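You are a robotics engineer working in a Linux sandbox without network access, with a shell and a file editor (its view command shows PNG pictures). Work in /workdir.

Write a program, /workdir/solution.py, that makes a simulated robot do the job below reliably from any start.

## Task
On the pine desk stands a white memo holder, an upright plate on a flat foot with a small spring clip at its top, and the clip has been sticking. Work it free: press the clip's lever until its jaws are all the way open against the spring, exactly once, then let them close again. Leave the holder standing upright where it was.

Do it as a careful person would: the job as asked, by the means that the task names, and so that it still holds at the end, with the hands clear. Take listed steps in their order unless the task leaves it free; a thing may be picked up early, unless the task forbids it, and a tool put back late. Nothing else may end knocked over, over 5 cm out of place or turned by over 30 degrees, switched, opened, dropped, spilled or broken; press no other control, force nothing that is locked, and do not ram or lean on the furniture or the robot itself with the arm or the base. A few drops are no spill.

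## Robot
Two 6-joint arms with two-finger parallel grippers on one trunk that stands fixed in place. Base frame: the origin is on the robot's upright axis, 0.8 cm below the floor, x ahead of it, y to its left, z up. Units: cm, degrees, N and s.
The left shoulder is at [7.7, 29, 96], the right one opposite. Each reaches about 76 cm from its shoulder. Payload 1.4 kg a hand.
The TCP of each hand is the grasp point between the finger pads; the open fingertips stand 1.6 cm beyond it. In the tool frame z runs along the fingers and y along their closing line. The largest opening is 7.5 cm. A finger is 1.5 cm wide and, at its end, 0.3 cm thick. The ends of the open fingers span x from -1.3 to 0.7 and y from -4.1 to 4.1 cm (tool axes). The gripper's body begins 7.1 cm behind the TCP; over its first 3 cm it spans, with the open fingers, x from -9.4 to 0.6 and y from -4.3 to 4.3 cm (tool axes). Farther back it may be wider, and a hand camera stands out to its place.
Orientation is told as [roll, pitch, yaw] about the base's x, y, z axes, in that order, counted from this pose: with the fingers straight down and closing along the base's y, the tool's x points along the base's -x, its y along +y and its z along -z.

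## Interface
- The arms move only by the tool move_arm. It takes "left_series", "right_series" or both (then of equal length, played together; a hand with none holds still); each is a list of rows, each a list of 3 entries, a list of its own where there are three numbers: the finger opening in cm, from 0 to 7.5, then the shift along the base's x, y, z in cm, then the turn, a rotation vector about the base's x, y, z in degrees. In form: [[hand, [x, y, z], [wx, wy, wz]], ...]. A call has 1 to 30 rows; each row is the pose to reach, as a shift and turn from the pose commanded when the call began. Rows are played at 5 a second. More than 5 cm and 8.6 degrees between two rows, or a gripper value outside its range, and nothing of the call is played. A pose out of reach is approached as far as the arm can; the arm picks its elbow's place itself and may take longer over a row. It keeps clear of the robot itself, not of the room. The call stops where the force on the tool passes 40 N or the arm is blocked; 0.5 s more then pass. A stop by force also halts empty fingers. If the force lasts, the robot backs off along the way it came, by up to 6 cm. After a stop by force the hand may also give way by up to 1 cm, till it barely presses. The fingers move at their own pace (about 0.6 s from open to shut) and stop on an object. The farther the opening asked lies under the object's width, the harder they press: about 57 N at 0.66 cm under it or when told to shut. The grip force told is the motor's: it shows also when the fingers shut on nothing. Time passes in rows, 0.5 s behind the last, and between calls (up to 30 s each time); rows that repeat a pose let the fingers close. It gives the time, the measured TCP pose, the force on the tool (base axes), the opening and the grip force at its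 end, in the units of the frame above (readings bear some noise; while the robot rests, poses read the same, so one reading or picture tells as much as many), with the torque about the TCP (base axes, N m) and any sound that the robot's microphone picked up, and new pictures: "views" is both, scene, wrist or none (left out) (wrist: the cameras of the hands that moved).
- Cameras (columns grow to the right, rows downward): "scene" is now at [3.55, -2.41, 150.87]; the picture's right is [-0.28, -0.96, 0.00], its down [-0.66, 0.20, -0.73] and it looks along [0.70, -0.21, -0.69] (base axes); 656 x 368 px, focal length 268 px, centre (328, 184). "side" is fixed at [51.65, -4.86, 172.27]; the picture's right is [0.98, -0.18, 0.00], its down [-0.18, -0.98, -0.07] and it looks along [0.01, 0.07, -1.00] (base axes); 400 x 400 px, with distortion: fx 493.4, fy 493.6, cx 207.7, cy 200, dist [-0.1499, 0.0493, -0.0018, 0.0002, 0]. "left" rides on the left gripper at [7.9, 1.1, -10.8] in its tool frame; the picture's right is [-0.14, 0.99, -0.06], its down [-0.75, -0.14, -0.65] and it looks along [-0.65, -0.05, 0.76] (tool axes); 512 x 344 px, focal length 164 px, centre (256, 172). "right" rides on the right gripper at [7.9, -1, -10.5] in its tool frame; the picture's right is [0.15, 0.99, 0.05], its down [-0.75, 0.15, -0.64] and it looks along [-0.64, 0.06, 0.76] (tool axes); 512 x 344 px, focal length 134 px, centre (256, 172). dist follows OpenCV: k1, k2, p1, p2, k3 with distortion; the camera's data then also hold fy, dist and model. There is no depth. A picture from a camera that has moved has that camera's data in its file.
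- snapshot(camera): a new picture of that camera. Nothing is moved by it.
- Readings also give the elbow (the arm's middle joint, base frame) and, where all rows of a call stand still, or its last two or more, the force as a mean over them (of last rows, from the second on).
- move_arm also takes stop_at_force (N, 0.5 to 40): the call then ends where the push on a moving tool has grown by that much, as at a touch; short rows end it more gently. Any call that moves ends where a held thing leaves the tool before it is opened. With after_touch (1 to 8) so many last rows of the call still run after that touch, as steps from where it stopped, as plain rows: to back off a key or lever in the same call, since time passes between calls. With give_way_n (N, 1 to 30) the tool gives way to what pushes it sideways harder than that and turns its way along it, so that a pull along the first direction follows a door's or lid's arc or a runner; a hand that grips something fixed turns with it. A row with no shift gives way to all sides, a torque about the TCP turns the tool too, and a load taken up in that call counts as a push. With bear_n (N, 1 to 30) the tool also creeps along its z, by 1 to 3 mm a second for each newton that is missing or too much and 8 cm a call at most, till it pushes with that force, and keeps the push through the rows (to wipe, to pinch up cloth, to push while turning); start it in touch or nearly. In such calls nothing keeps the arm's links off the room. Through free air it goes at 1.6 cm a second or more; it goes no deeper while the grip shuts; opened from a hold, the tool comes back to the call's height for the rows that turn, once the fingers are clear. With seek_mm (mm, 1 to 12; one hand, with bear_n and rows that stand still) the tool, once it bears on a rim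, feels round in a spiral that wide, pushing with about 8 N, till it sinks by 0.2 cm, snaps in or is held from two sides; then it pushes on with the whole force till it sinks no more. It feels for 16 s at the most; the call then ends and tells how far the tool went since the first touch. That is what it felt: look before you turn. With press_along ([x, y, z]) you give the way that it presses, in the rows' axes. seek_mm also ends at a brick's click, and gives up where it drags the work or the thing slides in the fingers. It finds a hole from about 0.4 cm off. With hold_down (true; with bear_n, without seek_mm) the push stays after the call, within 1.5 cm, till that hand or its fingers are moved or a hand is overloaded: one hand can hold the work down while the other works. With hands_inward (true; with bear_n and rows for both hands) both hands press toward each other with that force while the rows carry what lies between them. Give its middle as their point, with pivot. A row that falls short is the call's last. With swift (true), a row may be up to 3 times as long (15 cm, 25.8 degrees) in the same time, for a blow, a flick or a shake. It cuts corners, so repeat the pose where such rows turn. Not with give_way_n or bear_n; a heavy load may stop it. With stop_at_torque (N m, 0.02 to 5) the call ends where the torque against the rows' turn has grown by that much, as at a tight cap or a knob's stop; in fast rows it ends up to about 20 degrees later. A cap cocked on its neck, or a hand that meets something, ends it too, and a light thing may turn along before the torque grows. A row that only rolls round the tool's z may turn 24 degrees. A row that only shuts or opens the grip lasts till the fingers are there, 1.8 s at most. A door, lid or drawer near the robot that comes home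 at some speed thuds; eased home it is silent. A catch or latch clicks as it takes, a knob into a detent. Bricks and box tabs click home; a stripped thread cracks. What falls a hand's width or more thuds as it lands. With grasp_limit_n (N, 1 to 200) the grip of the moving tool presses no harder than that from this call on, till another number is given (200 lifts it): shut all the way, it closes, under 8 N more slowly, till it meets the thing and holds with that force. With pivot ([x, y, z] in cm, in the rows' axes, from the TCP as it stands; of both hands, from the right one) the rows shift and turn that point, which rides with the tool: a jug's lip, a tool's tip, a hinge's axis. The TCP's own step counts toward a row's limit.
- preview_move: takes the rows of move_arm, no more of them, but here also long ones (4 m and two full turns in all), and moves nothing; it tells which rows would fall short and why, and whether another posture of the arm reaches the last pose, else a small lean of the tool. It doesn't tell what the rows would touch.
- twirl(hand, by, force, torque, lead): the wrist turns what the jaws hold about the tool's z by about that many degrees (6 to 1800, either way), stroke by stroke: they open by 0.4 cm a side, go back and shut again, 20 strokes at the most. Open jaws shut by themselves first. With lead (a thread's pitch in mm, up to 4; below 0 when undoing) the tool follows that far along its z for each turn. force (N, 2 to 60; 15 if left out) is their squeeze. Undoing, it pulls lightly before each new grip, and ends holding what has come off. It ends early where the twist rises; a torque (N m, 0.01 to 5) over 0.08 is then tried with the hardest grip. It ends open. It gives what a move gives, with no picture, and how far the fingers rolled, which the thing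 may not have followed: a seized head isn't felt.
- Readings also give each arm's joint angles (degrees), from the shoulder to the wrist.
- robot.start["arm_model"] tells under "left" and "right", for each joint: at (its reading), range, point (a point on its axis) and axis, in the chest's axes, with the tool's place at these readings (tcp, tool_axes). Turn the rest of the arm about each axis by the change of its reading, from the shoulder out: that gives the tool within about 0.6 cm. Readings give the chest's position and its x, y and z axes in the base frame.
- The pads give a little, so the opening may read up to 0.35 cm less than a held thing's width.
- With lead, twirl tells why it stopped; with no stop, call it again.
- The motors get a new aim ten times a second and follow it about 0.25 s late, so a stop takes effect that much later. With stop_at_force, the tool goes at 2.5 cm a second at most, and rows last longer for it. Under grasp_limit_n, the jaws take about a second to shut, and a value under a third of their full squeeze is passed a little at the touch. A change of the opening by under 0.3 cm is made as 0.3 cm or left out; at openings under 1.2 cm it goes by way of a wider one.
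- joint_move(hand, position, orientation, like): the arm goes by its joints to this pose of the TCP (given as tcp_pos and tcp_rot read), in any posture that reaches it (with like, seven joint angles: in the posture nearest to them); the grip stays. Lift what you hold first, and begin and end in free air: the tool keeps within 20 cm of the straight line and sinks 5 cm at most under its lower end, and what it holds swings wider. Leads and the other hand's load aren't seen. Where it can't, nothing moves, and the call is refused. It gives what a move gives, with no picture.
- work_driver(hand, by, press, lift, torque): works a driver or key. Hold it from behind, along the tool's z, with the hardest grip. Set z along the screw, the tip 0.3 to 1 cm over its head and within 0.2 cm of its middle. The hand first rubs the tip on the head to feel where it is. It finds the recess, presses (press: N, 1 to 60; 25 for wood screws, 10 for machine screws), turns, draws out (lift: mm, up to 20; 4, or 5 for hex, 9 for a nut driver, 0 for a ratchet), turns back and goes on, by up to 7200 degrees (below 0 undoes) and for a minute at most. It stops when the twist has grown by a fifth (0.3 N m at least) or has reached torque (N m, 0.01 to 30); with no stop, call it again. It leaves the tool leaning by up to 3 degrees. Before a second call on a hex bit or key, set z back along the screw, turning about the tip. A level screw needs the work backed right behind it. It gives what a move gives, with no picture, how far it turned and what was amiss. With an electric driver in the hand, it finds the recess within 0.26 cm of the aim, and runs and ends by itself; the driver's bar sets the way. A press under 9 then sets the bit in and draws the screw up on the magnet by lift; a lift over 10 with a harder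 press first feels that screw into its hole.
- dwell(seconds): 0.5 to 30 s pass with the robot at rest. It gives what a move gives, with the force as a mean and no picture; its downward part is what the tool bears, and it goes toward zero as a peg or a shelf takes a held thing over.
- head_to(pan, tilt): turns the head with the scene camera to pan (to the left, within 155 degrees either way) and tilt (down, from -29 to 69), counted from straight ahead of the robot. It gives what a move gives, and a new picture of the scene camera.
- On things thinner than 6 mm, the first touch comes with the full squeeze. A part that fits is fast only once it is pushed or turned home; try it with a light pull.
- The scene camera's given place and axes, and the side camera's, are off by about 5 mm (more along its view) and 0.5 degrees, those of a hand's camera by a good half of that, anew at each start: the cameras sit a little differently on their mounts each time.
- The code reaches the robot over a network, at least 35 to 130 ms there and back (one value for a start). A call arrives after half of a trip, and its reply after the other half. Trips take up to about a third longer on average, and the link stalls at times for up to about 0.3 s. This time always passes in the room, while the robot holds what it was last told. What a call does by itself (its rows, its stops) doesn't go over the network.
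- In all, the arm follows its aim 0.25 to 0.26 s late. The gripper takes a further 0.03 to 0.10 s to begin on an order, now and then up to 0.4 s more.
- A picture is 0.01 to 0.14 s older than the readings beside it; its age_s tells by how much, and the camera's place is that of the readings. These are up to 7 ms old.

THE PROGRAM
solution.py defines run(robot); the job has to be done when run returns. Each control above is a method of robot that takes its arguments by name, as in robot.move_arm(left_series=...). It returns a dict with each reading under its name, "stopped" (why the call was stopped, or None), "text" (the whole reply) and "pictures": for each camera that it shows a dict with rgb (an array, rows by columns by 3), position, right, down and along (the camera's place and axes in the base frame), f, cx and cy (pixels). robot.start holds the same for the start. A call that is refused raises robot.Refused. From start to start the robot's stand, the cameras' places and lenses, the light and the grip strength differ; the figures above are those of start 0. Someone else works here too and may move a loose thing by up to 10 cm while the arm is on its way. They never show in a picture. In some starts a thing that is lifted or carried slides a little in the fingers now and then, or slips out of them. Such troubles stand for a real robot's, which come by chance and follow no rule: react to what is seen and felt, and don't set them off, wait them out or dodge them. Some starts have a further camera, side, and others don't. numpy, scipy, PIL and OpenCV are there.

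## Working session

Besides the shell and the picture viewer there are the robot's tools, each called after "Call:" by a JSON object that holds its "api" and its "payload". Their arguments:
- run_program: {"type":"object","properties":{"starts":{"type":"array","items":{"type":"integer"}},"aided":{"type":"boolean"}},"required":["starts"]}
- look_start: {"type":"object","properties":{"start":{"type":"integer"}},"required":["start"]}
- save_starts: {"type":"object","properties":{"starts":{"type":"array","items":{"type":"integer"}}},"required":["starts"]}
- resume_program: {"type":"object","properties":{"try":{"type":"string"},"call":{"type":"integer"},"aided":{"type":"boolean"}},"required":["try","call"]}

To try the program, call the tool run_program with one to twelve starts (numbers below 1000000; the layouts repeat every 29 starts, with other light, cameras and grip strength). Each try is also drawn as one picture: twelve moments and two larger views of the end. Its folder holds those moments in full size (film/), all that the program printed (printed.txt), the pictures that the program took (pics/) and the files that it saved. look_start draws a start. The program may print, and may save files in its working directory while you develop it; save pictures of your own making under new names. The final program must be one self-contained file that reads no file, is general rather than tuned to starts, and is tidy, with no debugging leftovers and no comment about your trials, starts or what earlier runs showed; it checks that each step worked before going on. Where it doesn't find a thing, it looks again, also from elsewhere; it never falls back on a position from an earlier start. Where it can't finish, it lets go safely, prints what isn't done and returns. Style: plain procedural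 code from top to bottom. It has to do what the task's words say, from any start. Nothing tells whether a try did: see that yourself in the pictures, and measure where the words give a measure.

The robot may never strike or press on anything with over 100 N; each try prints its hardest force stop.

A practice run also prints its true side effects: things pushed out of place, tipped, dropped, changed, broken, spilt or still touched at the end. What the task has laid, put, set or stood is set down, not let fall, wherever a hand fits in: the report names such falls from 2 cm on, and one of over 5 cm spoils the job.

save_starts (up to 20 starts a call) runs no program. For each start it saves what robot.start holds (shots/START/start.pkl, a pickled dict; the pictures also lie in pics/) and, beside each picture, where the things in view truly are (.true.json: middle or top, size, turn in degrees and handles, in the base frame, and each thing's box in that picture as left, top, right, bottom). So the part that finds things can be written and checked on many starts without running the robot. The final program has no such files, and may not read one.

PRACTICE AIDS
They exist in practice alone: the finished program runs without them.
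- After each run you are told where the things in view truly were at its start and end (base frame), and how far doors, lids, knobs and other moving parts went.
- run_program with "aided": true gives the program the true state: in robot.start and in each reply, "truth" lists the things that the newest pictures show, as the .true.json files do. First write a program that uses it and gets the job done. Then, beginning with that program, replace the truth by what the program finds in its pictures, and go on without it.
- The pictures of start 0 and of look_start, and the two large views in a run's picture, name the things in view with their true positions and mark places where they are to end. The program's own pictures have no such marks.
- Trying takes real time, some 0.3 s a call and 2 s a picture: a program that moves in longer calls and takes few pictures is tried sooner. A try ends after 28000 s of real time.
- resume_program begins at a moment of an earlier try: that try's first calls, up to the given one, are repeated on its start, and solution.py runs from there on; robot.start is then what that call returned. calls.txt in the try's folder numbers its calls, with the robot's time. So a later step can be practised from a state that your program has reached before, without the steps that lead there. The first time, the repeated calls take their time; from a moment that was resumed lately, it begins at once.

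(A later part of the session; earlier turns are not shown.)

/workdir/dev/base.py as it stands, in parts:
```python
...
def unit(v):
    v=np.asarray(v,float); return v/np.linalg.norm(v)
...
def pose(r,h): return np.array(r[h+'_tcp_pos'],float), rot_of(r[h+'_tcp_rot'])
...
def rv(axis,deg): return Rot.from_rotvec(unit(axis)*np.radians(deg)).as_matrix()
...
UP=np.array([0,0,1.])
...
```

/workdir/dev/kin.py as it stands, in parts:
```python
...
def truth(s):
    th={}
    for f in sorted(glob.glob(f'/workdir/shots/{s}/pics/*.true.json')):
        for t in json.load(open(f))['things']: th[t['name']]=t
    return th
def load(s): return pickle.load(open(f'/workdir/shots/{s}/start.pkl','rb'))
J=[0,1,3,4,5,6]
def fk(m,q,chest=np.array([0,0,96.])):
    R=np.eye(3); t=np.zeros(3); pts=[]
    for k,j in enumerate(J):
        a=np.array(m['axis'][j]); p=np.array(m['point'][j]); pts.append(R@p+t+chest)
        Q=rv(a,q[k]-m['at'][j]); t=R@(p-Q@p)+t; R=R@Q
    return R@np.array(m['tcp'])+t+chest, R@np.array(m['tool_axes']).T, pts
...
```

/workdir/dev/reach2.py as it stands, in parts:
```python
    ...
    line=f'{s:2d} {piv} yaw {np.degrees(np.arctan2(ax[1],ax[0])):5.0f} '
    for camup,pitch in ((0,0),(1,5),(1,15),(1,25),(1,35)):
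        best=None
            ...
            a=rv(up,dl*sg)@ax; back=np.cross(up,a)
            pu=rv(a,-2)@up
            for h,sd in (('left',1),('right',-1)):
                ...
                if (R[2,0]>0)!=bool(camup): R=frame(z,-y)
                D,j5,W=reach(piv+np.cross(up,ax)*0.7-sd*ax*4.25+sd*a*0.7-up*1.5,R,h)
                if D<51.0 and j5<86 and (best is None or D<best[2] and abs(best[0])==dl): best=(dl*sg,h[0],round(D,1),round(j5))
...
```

View /workdir/pics/v.png

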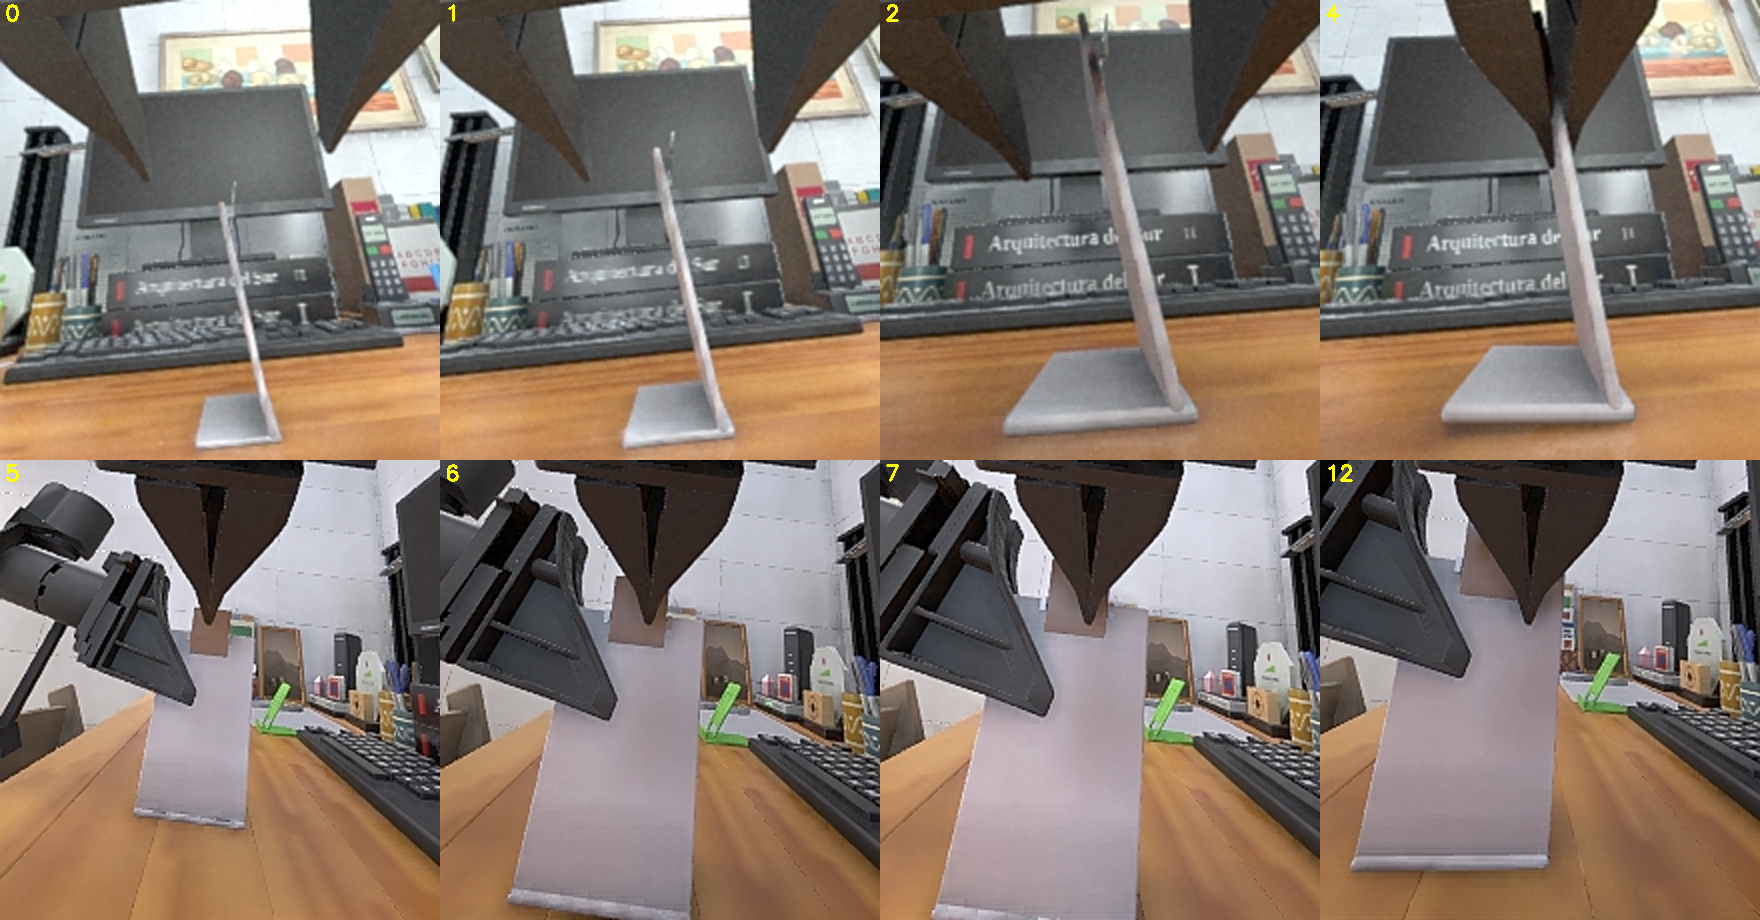

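```bash
cd /workdir/dev; sed -i 's/for camup,pitch in ((0,0),(1,5),(1,15),(1,25),(1,35)):/for camup,pitch,ins,dz in ((0,5,0.7,2.0),(0,10,1.2,3),(0,15,1.5,3.5),(0,15,2.2,4.5),(0,20,2.2,4.5)):/; s/+sd\*a\*0.7-up\*1.5/+sd*a*ins-pu*dz/; s/rv(a,-2)/rv(a,-8)/' reach2.py; python reach2.py
cat >> base.py <<'E'
JI=[0,1,3,4,5,6]
def fk(m,q,chest):
    R=np.eye(3); t=np.zeros(3); pts=[]; axs=[]
    for k,j in enumerate(JI):
        a=np.array(m['axis'][j]); p=np.array(m['point'][j]); pts.append(R@p+t+chest); axs.append(R@unit(a))
        Q=rv(a,q[k]-m['at'][j]); t=R@(p-Q@p)+t; R=R@Q
    return R@np.array(m['tcp'])+t+chest, R@np.array(m['tool_axes']).T, np.array(pts), np.array(axs)
E
sed -i 's/^def fk(m,q,chest=/def fk0(m,q,chest=/' kin.py
cat > t4.py <<'E'
from kin import *
st=load(0); L=pickle.load(open('/workdir/runs/008_start0/log.pkl','rb')); ch=np.array(st['chest position'])
np.set_printoptions(suppress=True,precision=2,linewidth=200)
j=truth(0)['memo holder jaw']; ax=-unit(j['axis']); back=np.cross(UP,ax)
def ik(m,p,R,q0):
    def f(q):
        a,B,_,_=fk(m,q,ch); return np.r_[a-p,20*Rot.from_matrix(B@R.T).as_rotvec()]
    return least_squares(f,q0).x
for h,offs in (('left',[0,0,-1,-2,-3,-4,-5,-6,-7,-8,0]),('right',[0,2,2.5,3,3.5,3.5,3.5,3.5,3.5,3.5,0])):
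    m=st['arm_model'][h]; p0,R_=pose(L[6],h); q0=np.array(L[6][h+'_joint angles'])[JI]
    print(h,q0)
    for r,o in zip(L[6:17],offs):
        q=np.array(r[h+'_joint angles'])[JI]; p,R,pts,axs=fk(m,q,ch)
        F=np.array(r[h+'_mean force']); T=np.array(r[h+'_torque'])
        tau=np.array([a@(np.cross((p-c)/100,F)+T) for a,c in zip(axs,pts)])
        qc=ik(m,p0+back*o,R_,q)
        print(o,'dq',q-qc,'tau',tau,'T',T)
E
python t4.py
```

```text
 0 [64.5 -0.8 88.6] yaw   -49 | dn5 0 l 39.7 32    | dn10 0 l 40.7 32    | dn15 0 l 41.8 31    | dn15 0 l 42.3 31    | dn20 0 l 43.3 31    
 2 [66.3  1.3 88.6] yaw   -59 | dn5 0 l 43.2 48    | dn10 0 l 44.1 47    | dn15 0 l 45.1 46    | dn15 0 l 45.5 45    | dn20 0 l 46.6 44    
 3 [66.7 10.7 88.1] yaw   -78 | dn5 0 l 49.3 78    | dn10 0 l 50.8 75    | dn15 3 l 50.9 70    | dn15 3 l 50.8 69    | dn20 7 l 50.7 63    
 6 [68.5  5.8 89. ] yaw   -64 | dn5 0 l 46.0 58    | dn10 0 l 46.9 57    | dn15 0 l 47.9 55    | dn15 0 l 48.2 55    | dn20 0 l 49.3 53    
 9 [68.7  3.1 88.8] yaw   -76 | dn5 0 l 50.3 68    | dn10 1 l 50.9 66    | dn15 5 l 51.0 60    | dn15 6 l 50.9 58    | dn20 11 l 50.8 51   
10 [68.7 -3.9 89.1] yaw   -48 | dn5 0 l 44.4 29    | dn10 0 l 45.4 29    | dn15 0 l 46.5 28    | dn15 0 l 47.1 28    | dn20 0 l 48.1 28    
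12 [69.2  2.3 87.4] yaw   -91 | dn5 20 l 51.0 63   | dn10 24 l 50.8 58   | dn15 28 l 50.9 52   | dn15 29 l 51.0 50   | dn20 35 l 50.9 43   
14 [75.2 -1.6 87.2] yaw   -65 | dn5 17 l 51.0 34   | dn10 25 l 50.9 24   | dn15 38 l 51.0 9    | dn15                | dn20                
15 [63.8 10.6 88.7] yaw   -83 | dn5 0 l 49.0 82    | dn10 1 l 50.3 78    | dn15 3 l 50.6 72    | dn15 2 l 50.9 73    | dn20 5 l 50.7 67    
16 [68.9 -9.4 89.2] yaw   -68 | dn5 0 l 50.9 48    | dn10 5 l 50.8 42    | dn15 11 l 50.9 34   | dn15 15 l 50.9 29   | dn20 25 l 51.0 18   
17 [63.2 -2.8 88. ] yaw   -99 | dn5 0 r 46.8 73    | dn10 0 r 47.8 71    | dn15 0 r 49.2 68    | dn15 0 r 49.1 67    | dn20 0 r 50.5 64    
18 [65.4 13.3 89.1] yaw   -73 | dn5 0 l 46.0 76    | dn10 0 l 47.3 73    | dn15 0 l 48.8 70    | dn15 0 l 48.6 69    | dn20 0 l 50.0 66    
20 [68.9 -7.4 87.8] yaw   -68 | dn5 0 l 50.4 50    | dn10 2 l 50.8 47    | dn15 7 l 50.9 41    | dn15 10 l 50.9 37   | dn20 17 l 51.0 29   
21 [70.9 -3.3 88.1] yaw   -68 | dn5 2 l 50.8 53    | dn10 6 l 50.9 47    | dn15 11 l 50.9 41   | dn15 14 l 50.9 37   | dn20 21 l 51.0 29   
24 [71.9  6.9 88.8] yaw   -86 | dn5 22 l 50.9 60   | dn10 26 l 50.8 54   | dn15 31 l 50.8 48   | dn15 32 l 51.0 46   | dn20 38 l 51.0 39   
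28 [69.9 -1.6 88.1] yaw   -61 | dn5 0 l 48.0 48    | dn10 0 l 48.8 47    | dn15 0 l 49.9 46    | dn15 0 l 50.2 46    | dn20 2 l 50.9 42    
left [ 19.5  58.1  83.5 -33.9  58.8  -0.8]
0 dq [ 0.05  0.05 -0.01 -0.05  0.04  0.02] tau [-0.4  -0.48 -1.07 -0.47  0.33 -0.12] T [-0.04 -0.06 -0.01]
0 dq [-0.05  0.05 -0.01 -0.05  0.24  0.12] tau [-0.59 -0.58 -1.13 -0.47  0.34 -0.1 ] T [-0.03  0.   -0.05]
-1 dq [-0.72  0.22 -0.23 -0.43  0.51 -0.12] tau [-1.58 -0.57 -1.42 -0.47  0.66 -0.09] T [ 0.01  0.17 -0.06]
-2 dq [-1.32  0.34 -0.44 -0.17  1.27 -0.27] tau [-1.89 -0.59 -1.45 -0.52  0.71 -0.12] T [-0.04  0.11 -0.05]
-3 dq [-1.63  0.42 -0.46 -0.56  2.7  -0.21] tau [-2.38 -0.7  -1.7  -0.65  0.93 -0.17] T [-0.05  0.03  0.06]
-4 dq [-2.16  0.35 -0.49 -0.3   3.51 -0.45] tau [-3.12 -0.64 -1.56 -0.47  1.07 -0.1 ] T [0.02 0.26 0.05]
-5 dq [-2.61  0.34 -0.53 -0.29  4.61 -0.5 ] tau [-3.94 -0.76 -1.78 -0.67  1.33 -0.18] T [-0.09  0.07  0.14]
-6 dq [-3.08  0.19 -0.39 -0.33  5.69 -0.44] tau [-4.27 -0.72 -1.78 -0.64  1.42 -0.14] T [-0.11  0.11  0.18]
-7 dq [-3.46  0.3  -0.56 -0.23  6.45 -0.58] tau [-4.75 -0.67 -1.63 -0.58  1.56 -0.14] T [-0.11  0.11  0.25]
-8 dq [-3.77  0.17 -0.36 -0.26  7.49 -0.63] tau [-5.08 -0.7  -1.68 -0.56  1.7  -0.11] T [-0.09  0.17  0.33]
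0 dq [-0.25 -1.05  0.99  0.55  0.74  0.22] tau [ 0.51  0.1   1.23  0.47 -0.45  0.15] T [ 0.   -0.03  0.1 ]
right [ 21.3  40.8  92.8 -22.4  72.   -6.8]
0 dq [-0.01  0.03 -0.04 -0.08 -0.02 -0.01] tau [-0.33 -0.61 -0.13 -0.05  0.   -0.02] T [-0.01  0.01  0.03]
2 dq [-0.07 -0.01  0.77 -0.37 -0.13  0.  ] tau [ 0.16 -0.03  1.71  0.87 -0.35  0.05] T [ 0.02 -0.08  0.06]
2.5 dq [-0.25 -0.08  1.04  0.45 -0.2  -0.06] tau [-0.2   0.23  2.17  1.14 -0.27 -0.02] T [-0.05 -0.08  0.07]
3 dq [-0.43 -0.07  1.46  1.25 -0.06 -0.03] tau [-0.33  0.65  2.64  1.41 -0.27  0.05] T [ 0.02 -0.05  0.06]
3.5 dq [-0.5   0.22  1.31  2.32  0.18 -0.1 ] tau [-0.65  0.62  2.78  1.59 -0.21  0.04] T [-0.04  0.04  0.07]
3.5 dq [-0.5   0.22  1.31  2.42  0.18 -0.1 ] tau [-0.65  0.47  2.31  1.31 -0.13  0.03] T [-0.03  0.    0.03]
3.5 dq [-0.5   0.22  1.31  2.42  0.38 -0.1 ] tau [-0.78  0.49  2.04  1.14 -0.11  0.01] T [0.02 0.01 0.1 ]
3.5 dq [-0.5   0.22  1.31  2.62  0.68 -0.1 ] tau [-0.87  0.35  2.08  1.17 -0.07  0.01] T [ 0.02 -0.03  0.05]
3.5 dq [-0.7   0.22  1.31  2.92  0.98 -0.1 ] tau [-1.12  0.42  2.16  1.21 -0.02 -0.01] T [ 0.03 -0.04  0.07]
3.5 dq [-0.9   0.22  1.31  3.32  1.38 -0.1 ] tau [-1.4   0.21  1.92  1.08  0.08 -0.04] T [ 0.03 -0.06  0.05]
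0 dq [ 0.49  1.53 -0.54  0.12  0.48  0.39] tau [-0.02  0.47 -1.29 -0.62  0.3  -0.03] T [-0.02  0.07 -0.06]
```

```bash
cd /workdir; ls; ls dev runs; cat dev/base.py; cat dev/e5.py; cat dev/kin.py
```

```text
dev
pics
runs
shots
solution.py
start0
summ.py
dev:
base.py
e1.py
e2.py
e3.py
e4.py
e5.py
kin.py
reach.py
reach2.py
t1.py
t2.py
t3.py
t4.py
view.py

runs:
003_start5
005_start17
005_start51
006_start51
007_start51
008_start0
import numpy as np, cv2, pickle
from scipy.spatial.transform import Rotation as Rot
from scipy.optimize import least_squares
R0=np.diag([-1.,1.,-1.])
def unit(v):
    v=np.asarray(v,float); return v/np.linalg.norm(v)
def rot_of(rpy): return Rot.from_euler('xyz',rpy,degrees=True).as_matrix()@R0
def rpy_of(R): return Rot.from_matrix(R@R0).as_euler('xyz',degrees=True)
def pose(r,h): return np.array(r[h+'_tcp_pos'],float), rot_of(r[h+'_tcp_rot'])
def frame(z,y):
    z=unit(z); y=unit(np.asarray(y,float)-z*np.dot(y,z)); return np.column_stack([np.cross(y,z),y,z])
def rv(axis,deg): return Rot.from_rotvec(unit(axis)*np.radians(deg)).as_matrix()
class Arm:
    def __init__(s,robot,h):
        s.robot=robot; s.h=h; s.p,s.R=pose(robot.start,h); s.g=robot.start[h+'_grip_width']
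    def go(s,p=None,R=None,g=None,step=3.,turn=6.,hold=0,**kw):
        p=s.p if p is None else np.asarray(p,float); R=s.R if R is None else R; g=s.g if g is None else g
        while True:
            d=p-s.p; w=Rot.from_matrix(R@s.R.T).as_rotvec(degrees=True)
            n=max(1,int(np.ceil(max(np.linalg.norm(d)/step,np.linalg.norm(w)/turn))))
            m=min(n,30-hold)
            rows=[[float(g),(d*k/n).tolist(),(w*k/n).tolist()] for k in range(1,m+1)]
            rows+= [rows[-1]]*hold
            k2=dict(kw)
            if m<n: k2.pop('views',None)
            r=s.robot.move_arm(**{s.h+'_series':rows},**k2)
            s.p=s.p+d*m/n; s.R=Rot.from_rotvec(w*m/n,degrees=True).as_matrix()@s.R; s.g=g
            if r['stopped']: print('STOP',r['stopped']); s.p,s.R=pose(r,s.h); return r
            if m==n: return r
def thing(r,name):
    for t in r.get('truth',[]) or []:
        if t['name']==name: return t
UP=np.array([0,0,1.])
def settle(A,p,R,tol=0.12,n=6,**kw):
    r=A.go(p,R,hold=2,**kw)
    for i in range(n):
        q,Q=pose(r,A.h); e=p-q; w=Rot.from_matrix(R@Q.T).as_rotvec(degrees=True)
        print('  settle',e.round(2),w.round(1))
        if np.linalg.norm(e)<tol: break
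        r=A.go(A.p+0.8*e,Rot.from_rotvec(0.6*w,degrees=True).as_matrix()@A.R,hold=2,**kw)
    return r
def show(r,h,tag=''):
    j=thing(r,'memo holder jaw'); H=thing(r,'memo holder')
    print(tag,'tcp',r[h+'_tcp_pos'],'w',r[h+'_grip_width'],'gf',r[h+'_grasp_force'],'F',r.get(h+'_mean force'),'| jaw',j and (j['now'],j['pivot']),H and (H['tilt'],H['yaw'],H['centre']),r['stopped'] or '')
JI=[0,1,3,4,5,6]
def fk(m,q,chest):
    R=np.eye(3); t=np.zeros(3); pts=[]; axs=[]
    for k,j in enumerate(JI):
        a=np.array(m['axis'][j]); p=np.array(m['point'][j]); pts.append(R@p+t+chest); axs.append(R@unit(a))
        Q=rv(a,q[k]-m['at'][j]); t=R@(p-Q@p)+t; R=R@Q
    return R@np.array(m['tcp'])+t+chest, R@np.array(m['tool_axes']).T, np.array(pts), np.array(axs)
LEAN=8
def run(robot):
    st=robot.start
    j=thing(st,'memo holder jaw')
    piv=np.array(j['pivot']); ax=-unit(j['axis']); back=np.cross(UP,ax)
    A=Arm(robot,'left'); B=Arm(robot,'right'); log=[]
    def rec(r,tag):
        log.append(r); j=thing(r,'memo holder jaw'); H=thing(r,'memo holder')
        print(tag,'A',r['left_tcp_pos'],r['left_tcp_rot'],r['left_grip_width'],r.get('left_mean force'),'B',r['right_tcp_pos'],r.get('right_mean force'),'| jaw',j and (j['now'],j['pivot']),H and (H['tilt'],H['yaw']),r['stopped'] or '')
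    pu=rv(ax,-LEAN)@UP; pb=np.cross(pu,ax)
    PITCH=15
    z=ax*np.cos(np.radians(PITCH))-pu*np.sin(np.radians(PITCH))
    R=frame(z,pb)
    tip=piv+pb*0.75-pu*4.0-ax*0.0
    tip=piv+pb*0.75-pu*5.0-ax*0.5
    p=tip-R@np.array([0,0,1.6])
    print(rpy_of(R),p)
    B.go(B.p+[5,-12,0],rv(UP,20)@rv([0,1,0],-60)@R0,g=0)
    A.go(p-ax*14+UP*10,R)
    rec(A.go(p-ax*14+UP*4,R,hold=2,views='both'),'far')
    rec(A.go(p-ax*8+UP*2,R,hold=2,views='wrist'),'near')
    r=settle(A,p,R); rec(A.go(hold=2,views='wrist'),'at')
    rec(A.go(g=2,hold=3),'2')
    rec(A.go(g=0,hold=6,views='wrist'),'shut')
    PB=20
    zb=back*np.cos(np.radians(PB))-UP*np.sin(np.radians(PB)); RB=frame(zb,np.cross(UP,back))
    top=piv+UP*2.3-back*0.35
    pB=top-RB@np.array([-0.6,0,1.6])
    rec(B.go(pB-back*10,RB,hold=2,views='wrist'),'B far')
    settle(B,pB-back*2,RB); rec(B.go(hold=2,views='wrist'),'B near')
    pA=A.p.copy(); pB0=B.p.copy()
    for b,a in ((2,0),(2.5,1),(3,2),(3.5,3),(3.5,4),(3.5,5),(3.5,6),(3.5,7),(3.5,8)):
        A.go(pA-back*a); rec(B.go(pB0+back*b,hold=3,views='wrist'),(b,a))
    A.go(pA,step=1); rec(B.go(pB0,hold=3,views='wrist'),'off')
    B.go(pB0-back*10)
    for g in (1.5,2.5,4,7.5): rec(A.go(g=g,hold=4,views='wrist'),g)
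    A.go(pA-ax*12)
    pickle.dump(log,open('log.pkl','wb'))
from base import *
import json,glob
def truth(s):
    th={}
    for f in sorted(glob.glob(f'/workdir/shots/{s}/pics/*.true.json')):
        for t in json.load(open(f))['things']: th[t['name']]=t
    return th
def load(s): return pickle.load(open(f'/workdir/shots/{s}/start.pkl','rb'))
J=[0,1,3,4,5,6]
def fk0(m,q,chest=np.array([0,0,96.])):
    R=np.eye(3); t=np.zeros(3); pts=[]
    for k,j in enumerate(J):
        a=np.array(m['axis'][j]); p=np.array(m['point'][j]); pts.append(R@p+t+chest)
        Q=rv(a,q[k]-m['at'][j]); t=R@(p-Q@p)+t; R=R@Q
    return R@np.array(m['tcp'])+t+chest, R@np.array(m['tool_axes']).T, pts
def layouts():
    out={}
    for s in range(29):
        th=truth(s if s not in (22,25) else s+29); j=th['memo holder jaw']
        out[s]=(np.array(j['pivot']),-unit(j['axis']))
    return out
if __name__=='__main__':
    st=load(5); m=st['arm_model']['right']
    for r in pickle.load(open('/workdir/runs/003_start5/log.pkl','rb'))[:3]:
        q=np.array(r['right_joint angles'])[J]; p,R,_=fk(m,q); print(p.round(2),rpy_of(R).round(1),r['right_tcp_pos'],r['right_tcp_rot'])
    for q3 in (2,5,10,15,20,30,40):
        q=[0,60,q3,0,90,0]; p,R,pts=fk(m,q); print(q3,np.linalg.norm(pts[3]-pts[1]),np.linalg.norm(pts[2]-pts[1]),np.linalg.norm(pts[3]-pts[2]))
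    print([x.round(2) for x in pts],p,R.round(3))
```

```bash
cd /workdir; cat dev/reach2.py; cat dev/view.py; ls runs/008_start0 runs/008_start0/film runs/008_start0/pics; cat runs/008_start0/printed.txt | head -80
```

```text
from kin import *
up=np.array([0,0,1.])
def reach(p,R,h):
    b=np.array([6,30 if h=='left' else -30,96.])
    W=p-16.63*R[:,2]-4.4*R[:,0]
    r=unit((W-b)*[1,1,0]); sh=b+2*r; l=np.cross(up,r)
    d=unit(R[:,2]-l*(l@R[:,2]))
    j5=np.degrees(np.arcsin(abs(l@R[:,2])))
    if d@r<-0.3: return 99,j5,W
    return np.linalg.norm(W-7.4*d-sh),j5,W
for s,(piv,ax) in layouts().items():
    line=f'{s:2d} {piv} yaw {np.degrees(np.arctan2(ax[1],ax[0])):5.0f} '
    for camup,pitch,ins,dz in ((0,5,0.7,2.0),(0,10,1.2,3),(0,15,1.5,3.5),(0,15,2.2,4.5),(0,20,2.2,4.5)):
        best=None
        for dl in range(0,60,1):
          for sg in (1,-1):
            a=rv(up,dl*sg)@ax; back=np.cross(up,a)
            pu=rv(a,-8)@up
            for h,sd in (('left',1),('right',-1)):
                z=sd*a*np.cos(np.radians(pitch))-pu*np.sin(np.radians(pitch))
                y=np.cross(z,pu); R=frame(z,y)
                if (R[2,0]>0)!=bool(camup): R=frame(z,-y)
                D,j5,W=reach(piv+np.cross(up,ax)*0.7-sd*ax*4.25+sd*a*ins-pu*dz,R,h)
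                if D<51.0 and j5<86 and (best is None or D<best[2] and abs(best[0])==dl): best=(dl*sg,h[0],round(D,1),round(j5))
          if best: break
        line+=f'| {"up" if camup else "dn"}{pitch} {" ".join(map(str,best or [])):15s}'
    if abs(ax[1])>0.7: print(line)
import sys,pickle,cv2,numpy as np
d=sys.argv[1]; idx=[int(a) for a in sys.argv[2].split(',')]
box=[int(a) for a in sys.argv[3].split(',')] if len(sys.argv)>3 else [170,90,340,260]
L=pickle.load(open(f'/workdir/runs/{d}/log.pkl','rb')); T=[]
for i in idx:
    for k,c in L[i]['pictures'].items():
        if k in('scene','side'): continue
        im=(255*(c['rgb'][box[1]:box[3],box[0]:box[2],::-1]/255.)**0.8).astype('u1')
        if c['down'][2]>0: im=cv2.rotate(im,cv2.ROTATE_180)
        s=440/im.shape[1]; im=cv2.resize(im,None,fx=s,fy=s,interpolation=cv2.INTER_CUBIC); cv2.putText(im,str(i),(5,20),0,0.7,(0,255,255),2); T.append(im)
while len(T)>4 and len(T)%4: T.append(T[0]*0)
cv2.imwrite('/workdir/pics/v.png',np.vstack([np.hstack(T[i:i+4]) for i in range(0,len(T),4)]))
runs/008_start0:
calls.txt
film
film.png
log.pkl
pics
printed.txt
solution.py

runs/008_start0/film:
00_0s.png
01_6s.png
02_14s.png
03_20s.png
04_27s.png
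05_32s.png
06_43s.png
07_49s.png
08_55s.png
09_60s.png
10_70s.png
11_70s.png

runs/008_start0/pics:
000_left.json
000_left.png
000_right.json
000_right.png
000_scene.json
000_scene.png
000_side.json
000_side.png
004_left.json
004_left.png
004_scene.json
004_scene.png
005_left.json
005_left.png
014_left.json
014_left.png
017_left.json
017_left.png
018_right.json
018_right.png
027_right.json
027_right.png
029_right.json
029_right.png
032_right.json
032_right.png
034_right.json
034_right.png
037_right.json
037_right.png
039_right.json
039_right.png
041_right.json
041_right.png
044_right.json
044_right.png
046_right.json
046_right.png
049_right.json
049_right.png
051_right.json
051_right.png
054_left.json
054_left.png
055_left.json
055_left.png
057_left.json
057_left.png
058_left.json
058_left.png
[-28.50231815 -73.04331303 -22.01343472] [63.24989577  0.82238927 83.95436021]
far A [54.45, 11.42, 88.4] [-27.8, -73.2, -22.3] 7.5 [0.59, -0.04, 1.66] B [30.77, -20.73, 100.33] [0.46, 2.42, 2.17] | jaw (-0.0, [64.5, -0.8, 88.6]) (0, -50.0) 
near A [58.08, 6.99, 86.39] [-27.2, -73.8, -23.4] 7.5 [-4.85, 1.83, 1.66] B [30.77, -20.74, 100.33] [0.48, 2.04, 2.02] | jaw (-0.0, [64.5, -0.8, 88.6]) (0, -50.0) 
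  settle [ 0.07 -0.22 -0.67] [0.  0.9 0.1]
  settle [-0.1  -0.05  0.1 ] [0.1 0.1 0.1]
  settle [-0.09 -0.06  0.09] [0.1 0.1 0.1]
  settle [-0.03  0.03  0.19] [-0.1 -0.2 -0.2]
  settle [0.02 0.12 0.21] [-0.1 -0.3 -0.2]
  settle [-0.    0.08  0.2 ] [-0.1 -0.3 -0.2]
at A [63.23, 0.79, 83.74] [-28.8, -72.7, -21.7] 7.5 [3.17, -1.47, -1.63] B [30.77, -20.73, 100.33] [0.94, 2.08, 2.08] | jaw (-0.0, [64.5, -0.8, 88.6]) (0, -50.0) 
2 A [63.15, 0.74, 83.7] [-28.9, -72.6, -21.8] 1.98 [3.27, -1.17, -1.31] B [30.77, -20.73, 100.33] [0.74, 1.78, 2.17] | jaw (-0.0, [64.5, -0.8, 88.6]) (0, -50.0) 
shut A [63.15, 0.73, 83.71] [-28.9, -72.7, -21.8] 0.31 [4.02, -1.41, -0.07] B [30.76, -20.73, 100.33] [0.77, 2.17, 2.3] | jaw (-0.0, [63.9, -1.3, 88.7]) (3, -50.0) 
B far A [63.15, 0.73, 83.72] [-29.0, -72.7, -21.8] 0.31 [3.58, -1.19, 0.04] B [55.18, -8.54, 91.16] [-5.68, -1.03, 0.97] | jaw (-0.0, [63.9, -1.3, 88.7]) (3, -50.0) 
  settle [ 0.2   0.12 -0.61] [-0.   0.6 -0.1]
  settle [0.07 0.09 0.19] [ 0.1  0.1 -0.2]
  settle [-0.11  0.02 -0.22] [-0.1  0.3  0.1]
  settle [-0.12 -0.01 -0.06] [-0.1  0.2  0.1]
  settle [-0.02  0.06  0.11] [ 0.2 -0.4  0.2]
  settle [-0.03 -0.03  0.01] [ 0.1 -0.2  0.1]
B near A [63.15, 0.73, 83.72] [-29.0, -72.7, -21.8] 0.31 [3.81, -1.24, -0.14] B [61.45, -3.41, 90.87] [-1.05, -1.15, 1.17] | jaw (-0.0, [63.9, -1.3, 88.7]) (3, -50.0) 
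(2, 0) A [63.24, 0.84, 83.72] [-28.9, -72.7, -21.6] 0.31 [4.03, -0.93, 0.1] B [62.74, -2.25, 90.43] [-7.77, -3.62, 0.69] | jaw (-0.0, [64.1, -1.1, 88.7]) (3, -49.0) 
(2.5, 1) A [62.98, 0.86, 83.73] [-28.1, -73.1, -21.5] 0.31 [6.22, -0.31, 0.01] B [62.91, -2.21, 89.95] [-8.82, -4.78, 0.51] | jaw (-0.0, [63.9, -0.9, 88.7]) (4, -48.0) 
(3, 2) A [62.74, 0.9, 83.71] [-27.0, -73.1, -21.3] 0.31 [6.28, 0.21, -0.06] B [63.09, -2.16, 89.41] [-9.61, -5.36, 0.02] | jaw (-0.0, [63.7, -0.8, 88.7]) (4, -47.0) 
(3.5, 3) A [62.51, 0.8, 83.71] [-25.6, -73.4, -20.9] 0.31 [7.16, 0.4, -0.16] B [63.35, -2.14, 88.82] [-10.12, -6.17, 0.44] | jaw (-0.0, [63.5, -0.8, 88.7]) (4, -45.0) 
(3.5, 4) A [62.24, 0.84, 83.71] [-24.2, -73.4, -20.9] 0.31 [7.46, 1.6, 0.17] B [63.34, -2.14, 88.81] [-8.55, -5.35, 0.42] | jaw (-0.0, [63.3, -0.7, 88.7]) (5, -44.0) 
(3.5, 5) A [61.97, 0.84, 83.7] [-23.0, -73.5, -20.6] 0.31 [8.14, 2.54, -0.04] B [63.41, -2.18, 88.82] [-7.12, -4.99, 0.19] | jaw (-0.0, [63.1, -0.6, 88.7]) (5, -42.0) 
(3.5, 6) A [61.63, 0.81, 83.71] [-22.2, -73.5, -20.0] 0.31 [8.43, 2.93, -0.06] B [63.4, -2.25, 88.75] [-7.78, -5.36, 0.47] | jaw (-0.0, [62.8, -0.6, 88.7]) (5, -40.0) 
(3.5, 7) A [61.29, 0.65, 83.7] [-21.1, -73.6, -19.8] 0.31 [8.2, 3.78, -0.03] B [63.45, -2.51, 88.61] [-7.8, -5.8, 0.37] | jaw (-0.0, [62.6, -0.7, 88.7]) (5, -39.0) 
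(3.5, 8) A [60.87, 0.46, 83.72] [-20.1, -73.6, -19.5] 0.31 [8.6, 4.03, 0.08] B [63.51, -2.85, 88.47] [-7.23, -5.93, 0.64] | jaw (-0.0, [62.2, -0.8, 88.7]) (6, -37.0) 
off A [63.11, 1.24, 83.91] [-28.8, -72.1, -21.0] 0.31 [-5.98, 1.95, 1.02] B [61.35, -3.02, 89.56] [6.85, 3.41, -1.48] | jaw (-0.0, [64.0, -0.6, 88.9]) (3, -48.0) 
1.5 A [63.09, 1.22, 83.96] [-28.7, -72.2, -21.2] 1.52 [-5.04, 2.09, 1.56] B [53.88, -9.58, 89.82] [3.63, 1.74, -1.42] | jaw (-0.0, [64.4, 0.0, 88.6]) (0, -49.0) 
2.5 A [63.29, 1.13, 84.31] [-28.7, -72.6, -21.3] 2.51 [-4.48, 1.73, 1.0] B [53.88, -9.58, 89.82] [4.05, 1.83, -1.76] | jaw (-0.0, [64.4, 0.0, 88.6]) (0, -49.0) 
4 A [63.33, 1.05, 84.48] [-28.9, -73.1, -21.3] 4.0 [-1.46, 0.98, 1.4] B [53.88, -9.58, 89.82] [3.74, 2.03, -1.5] | jaw (-0.0, [64.4, 0.0, 88.6]) (0, -49.0) 
7.5 A [63.33, 1.05, 84.48] [-28.9, -73.1, -21.3] 7.5 [-1.32, 0.8, 1.47] B [53.88, -9.58, 89.82] [3.92, 1.94, -1.47] | jaw (-0.0, [64.4, 0.0, 88.6]) (0, -49.0) 
```

View /workdir/runs/008_start0/film.png

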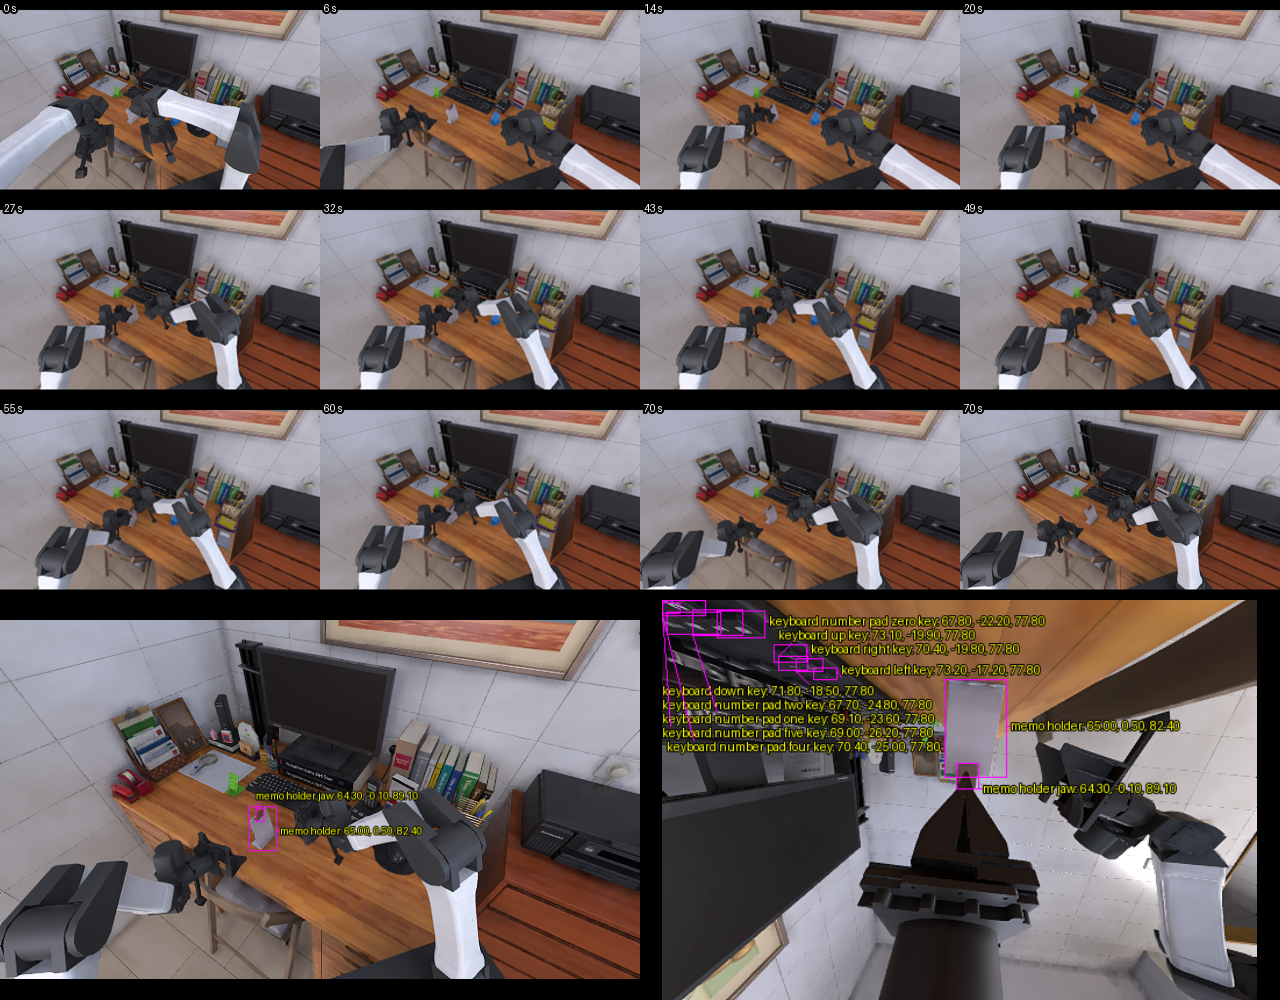

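```bash
cd /workdir/dev; python view.py 008_start0 1,2,4,5,6,7,9,12 150,70,360,280
```

```text
(no output)
```

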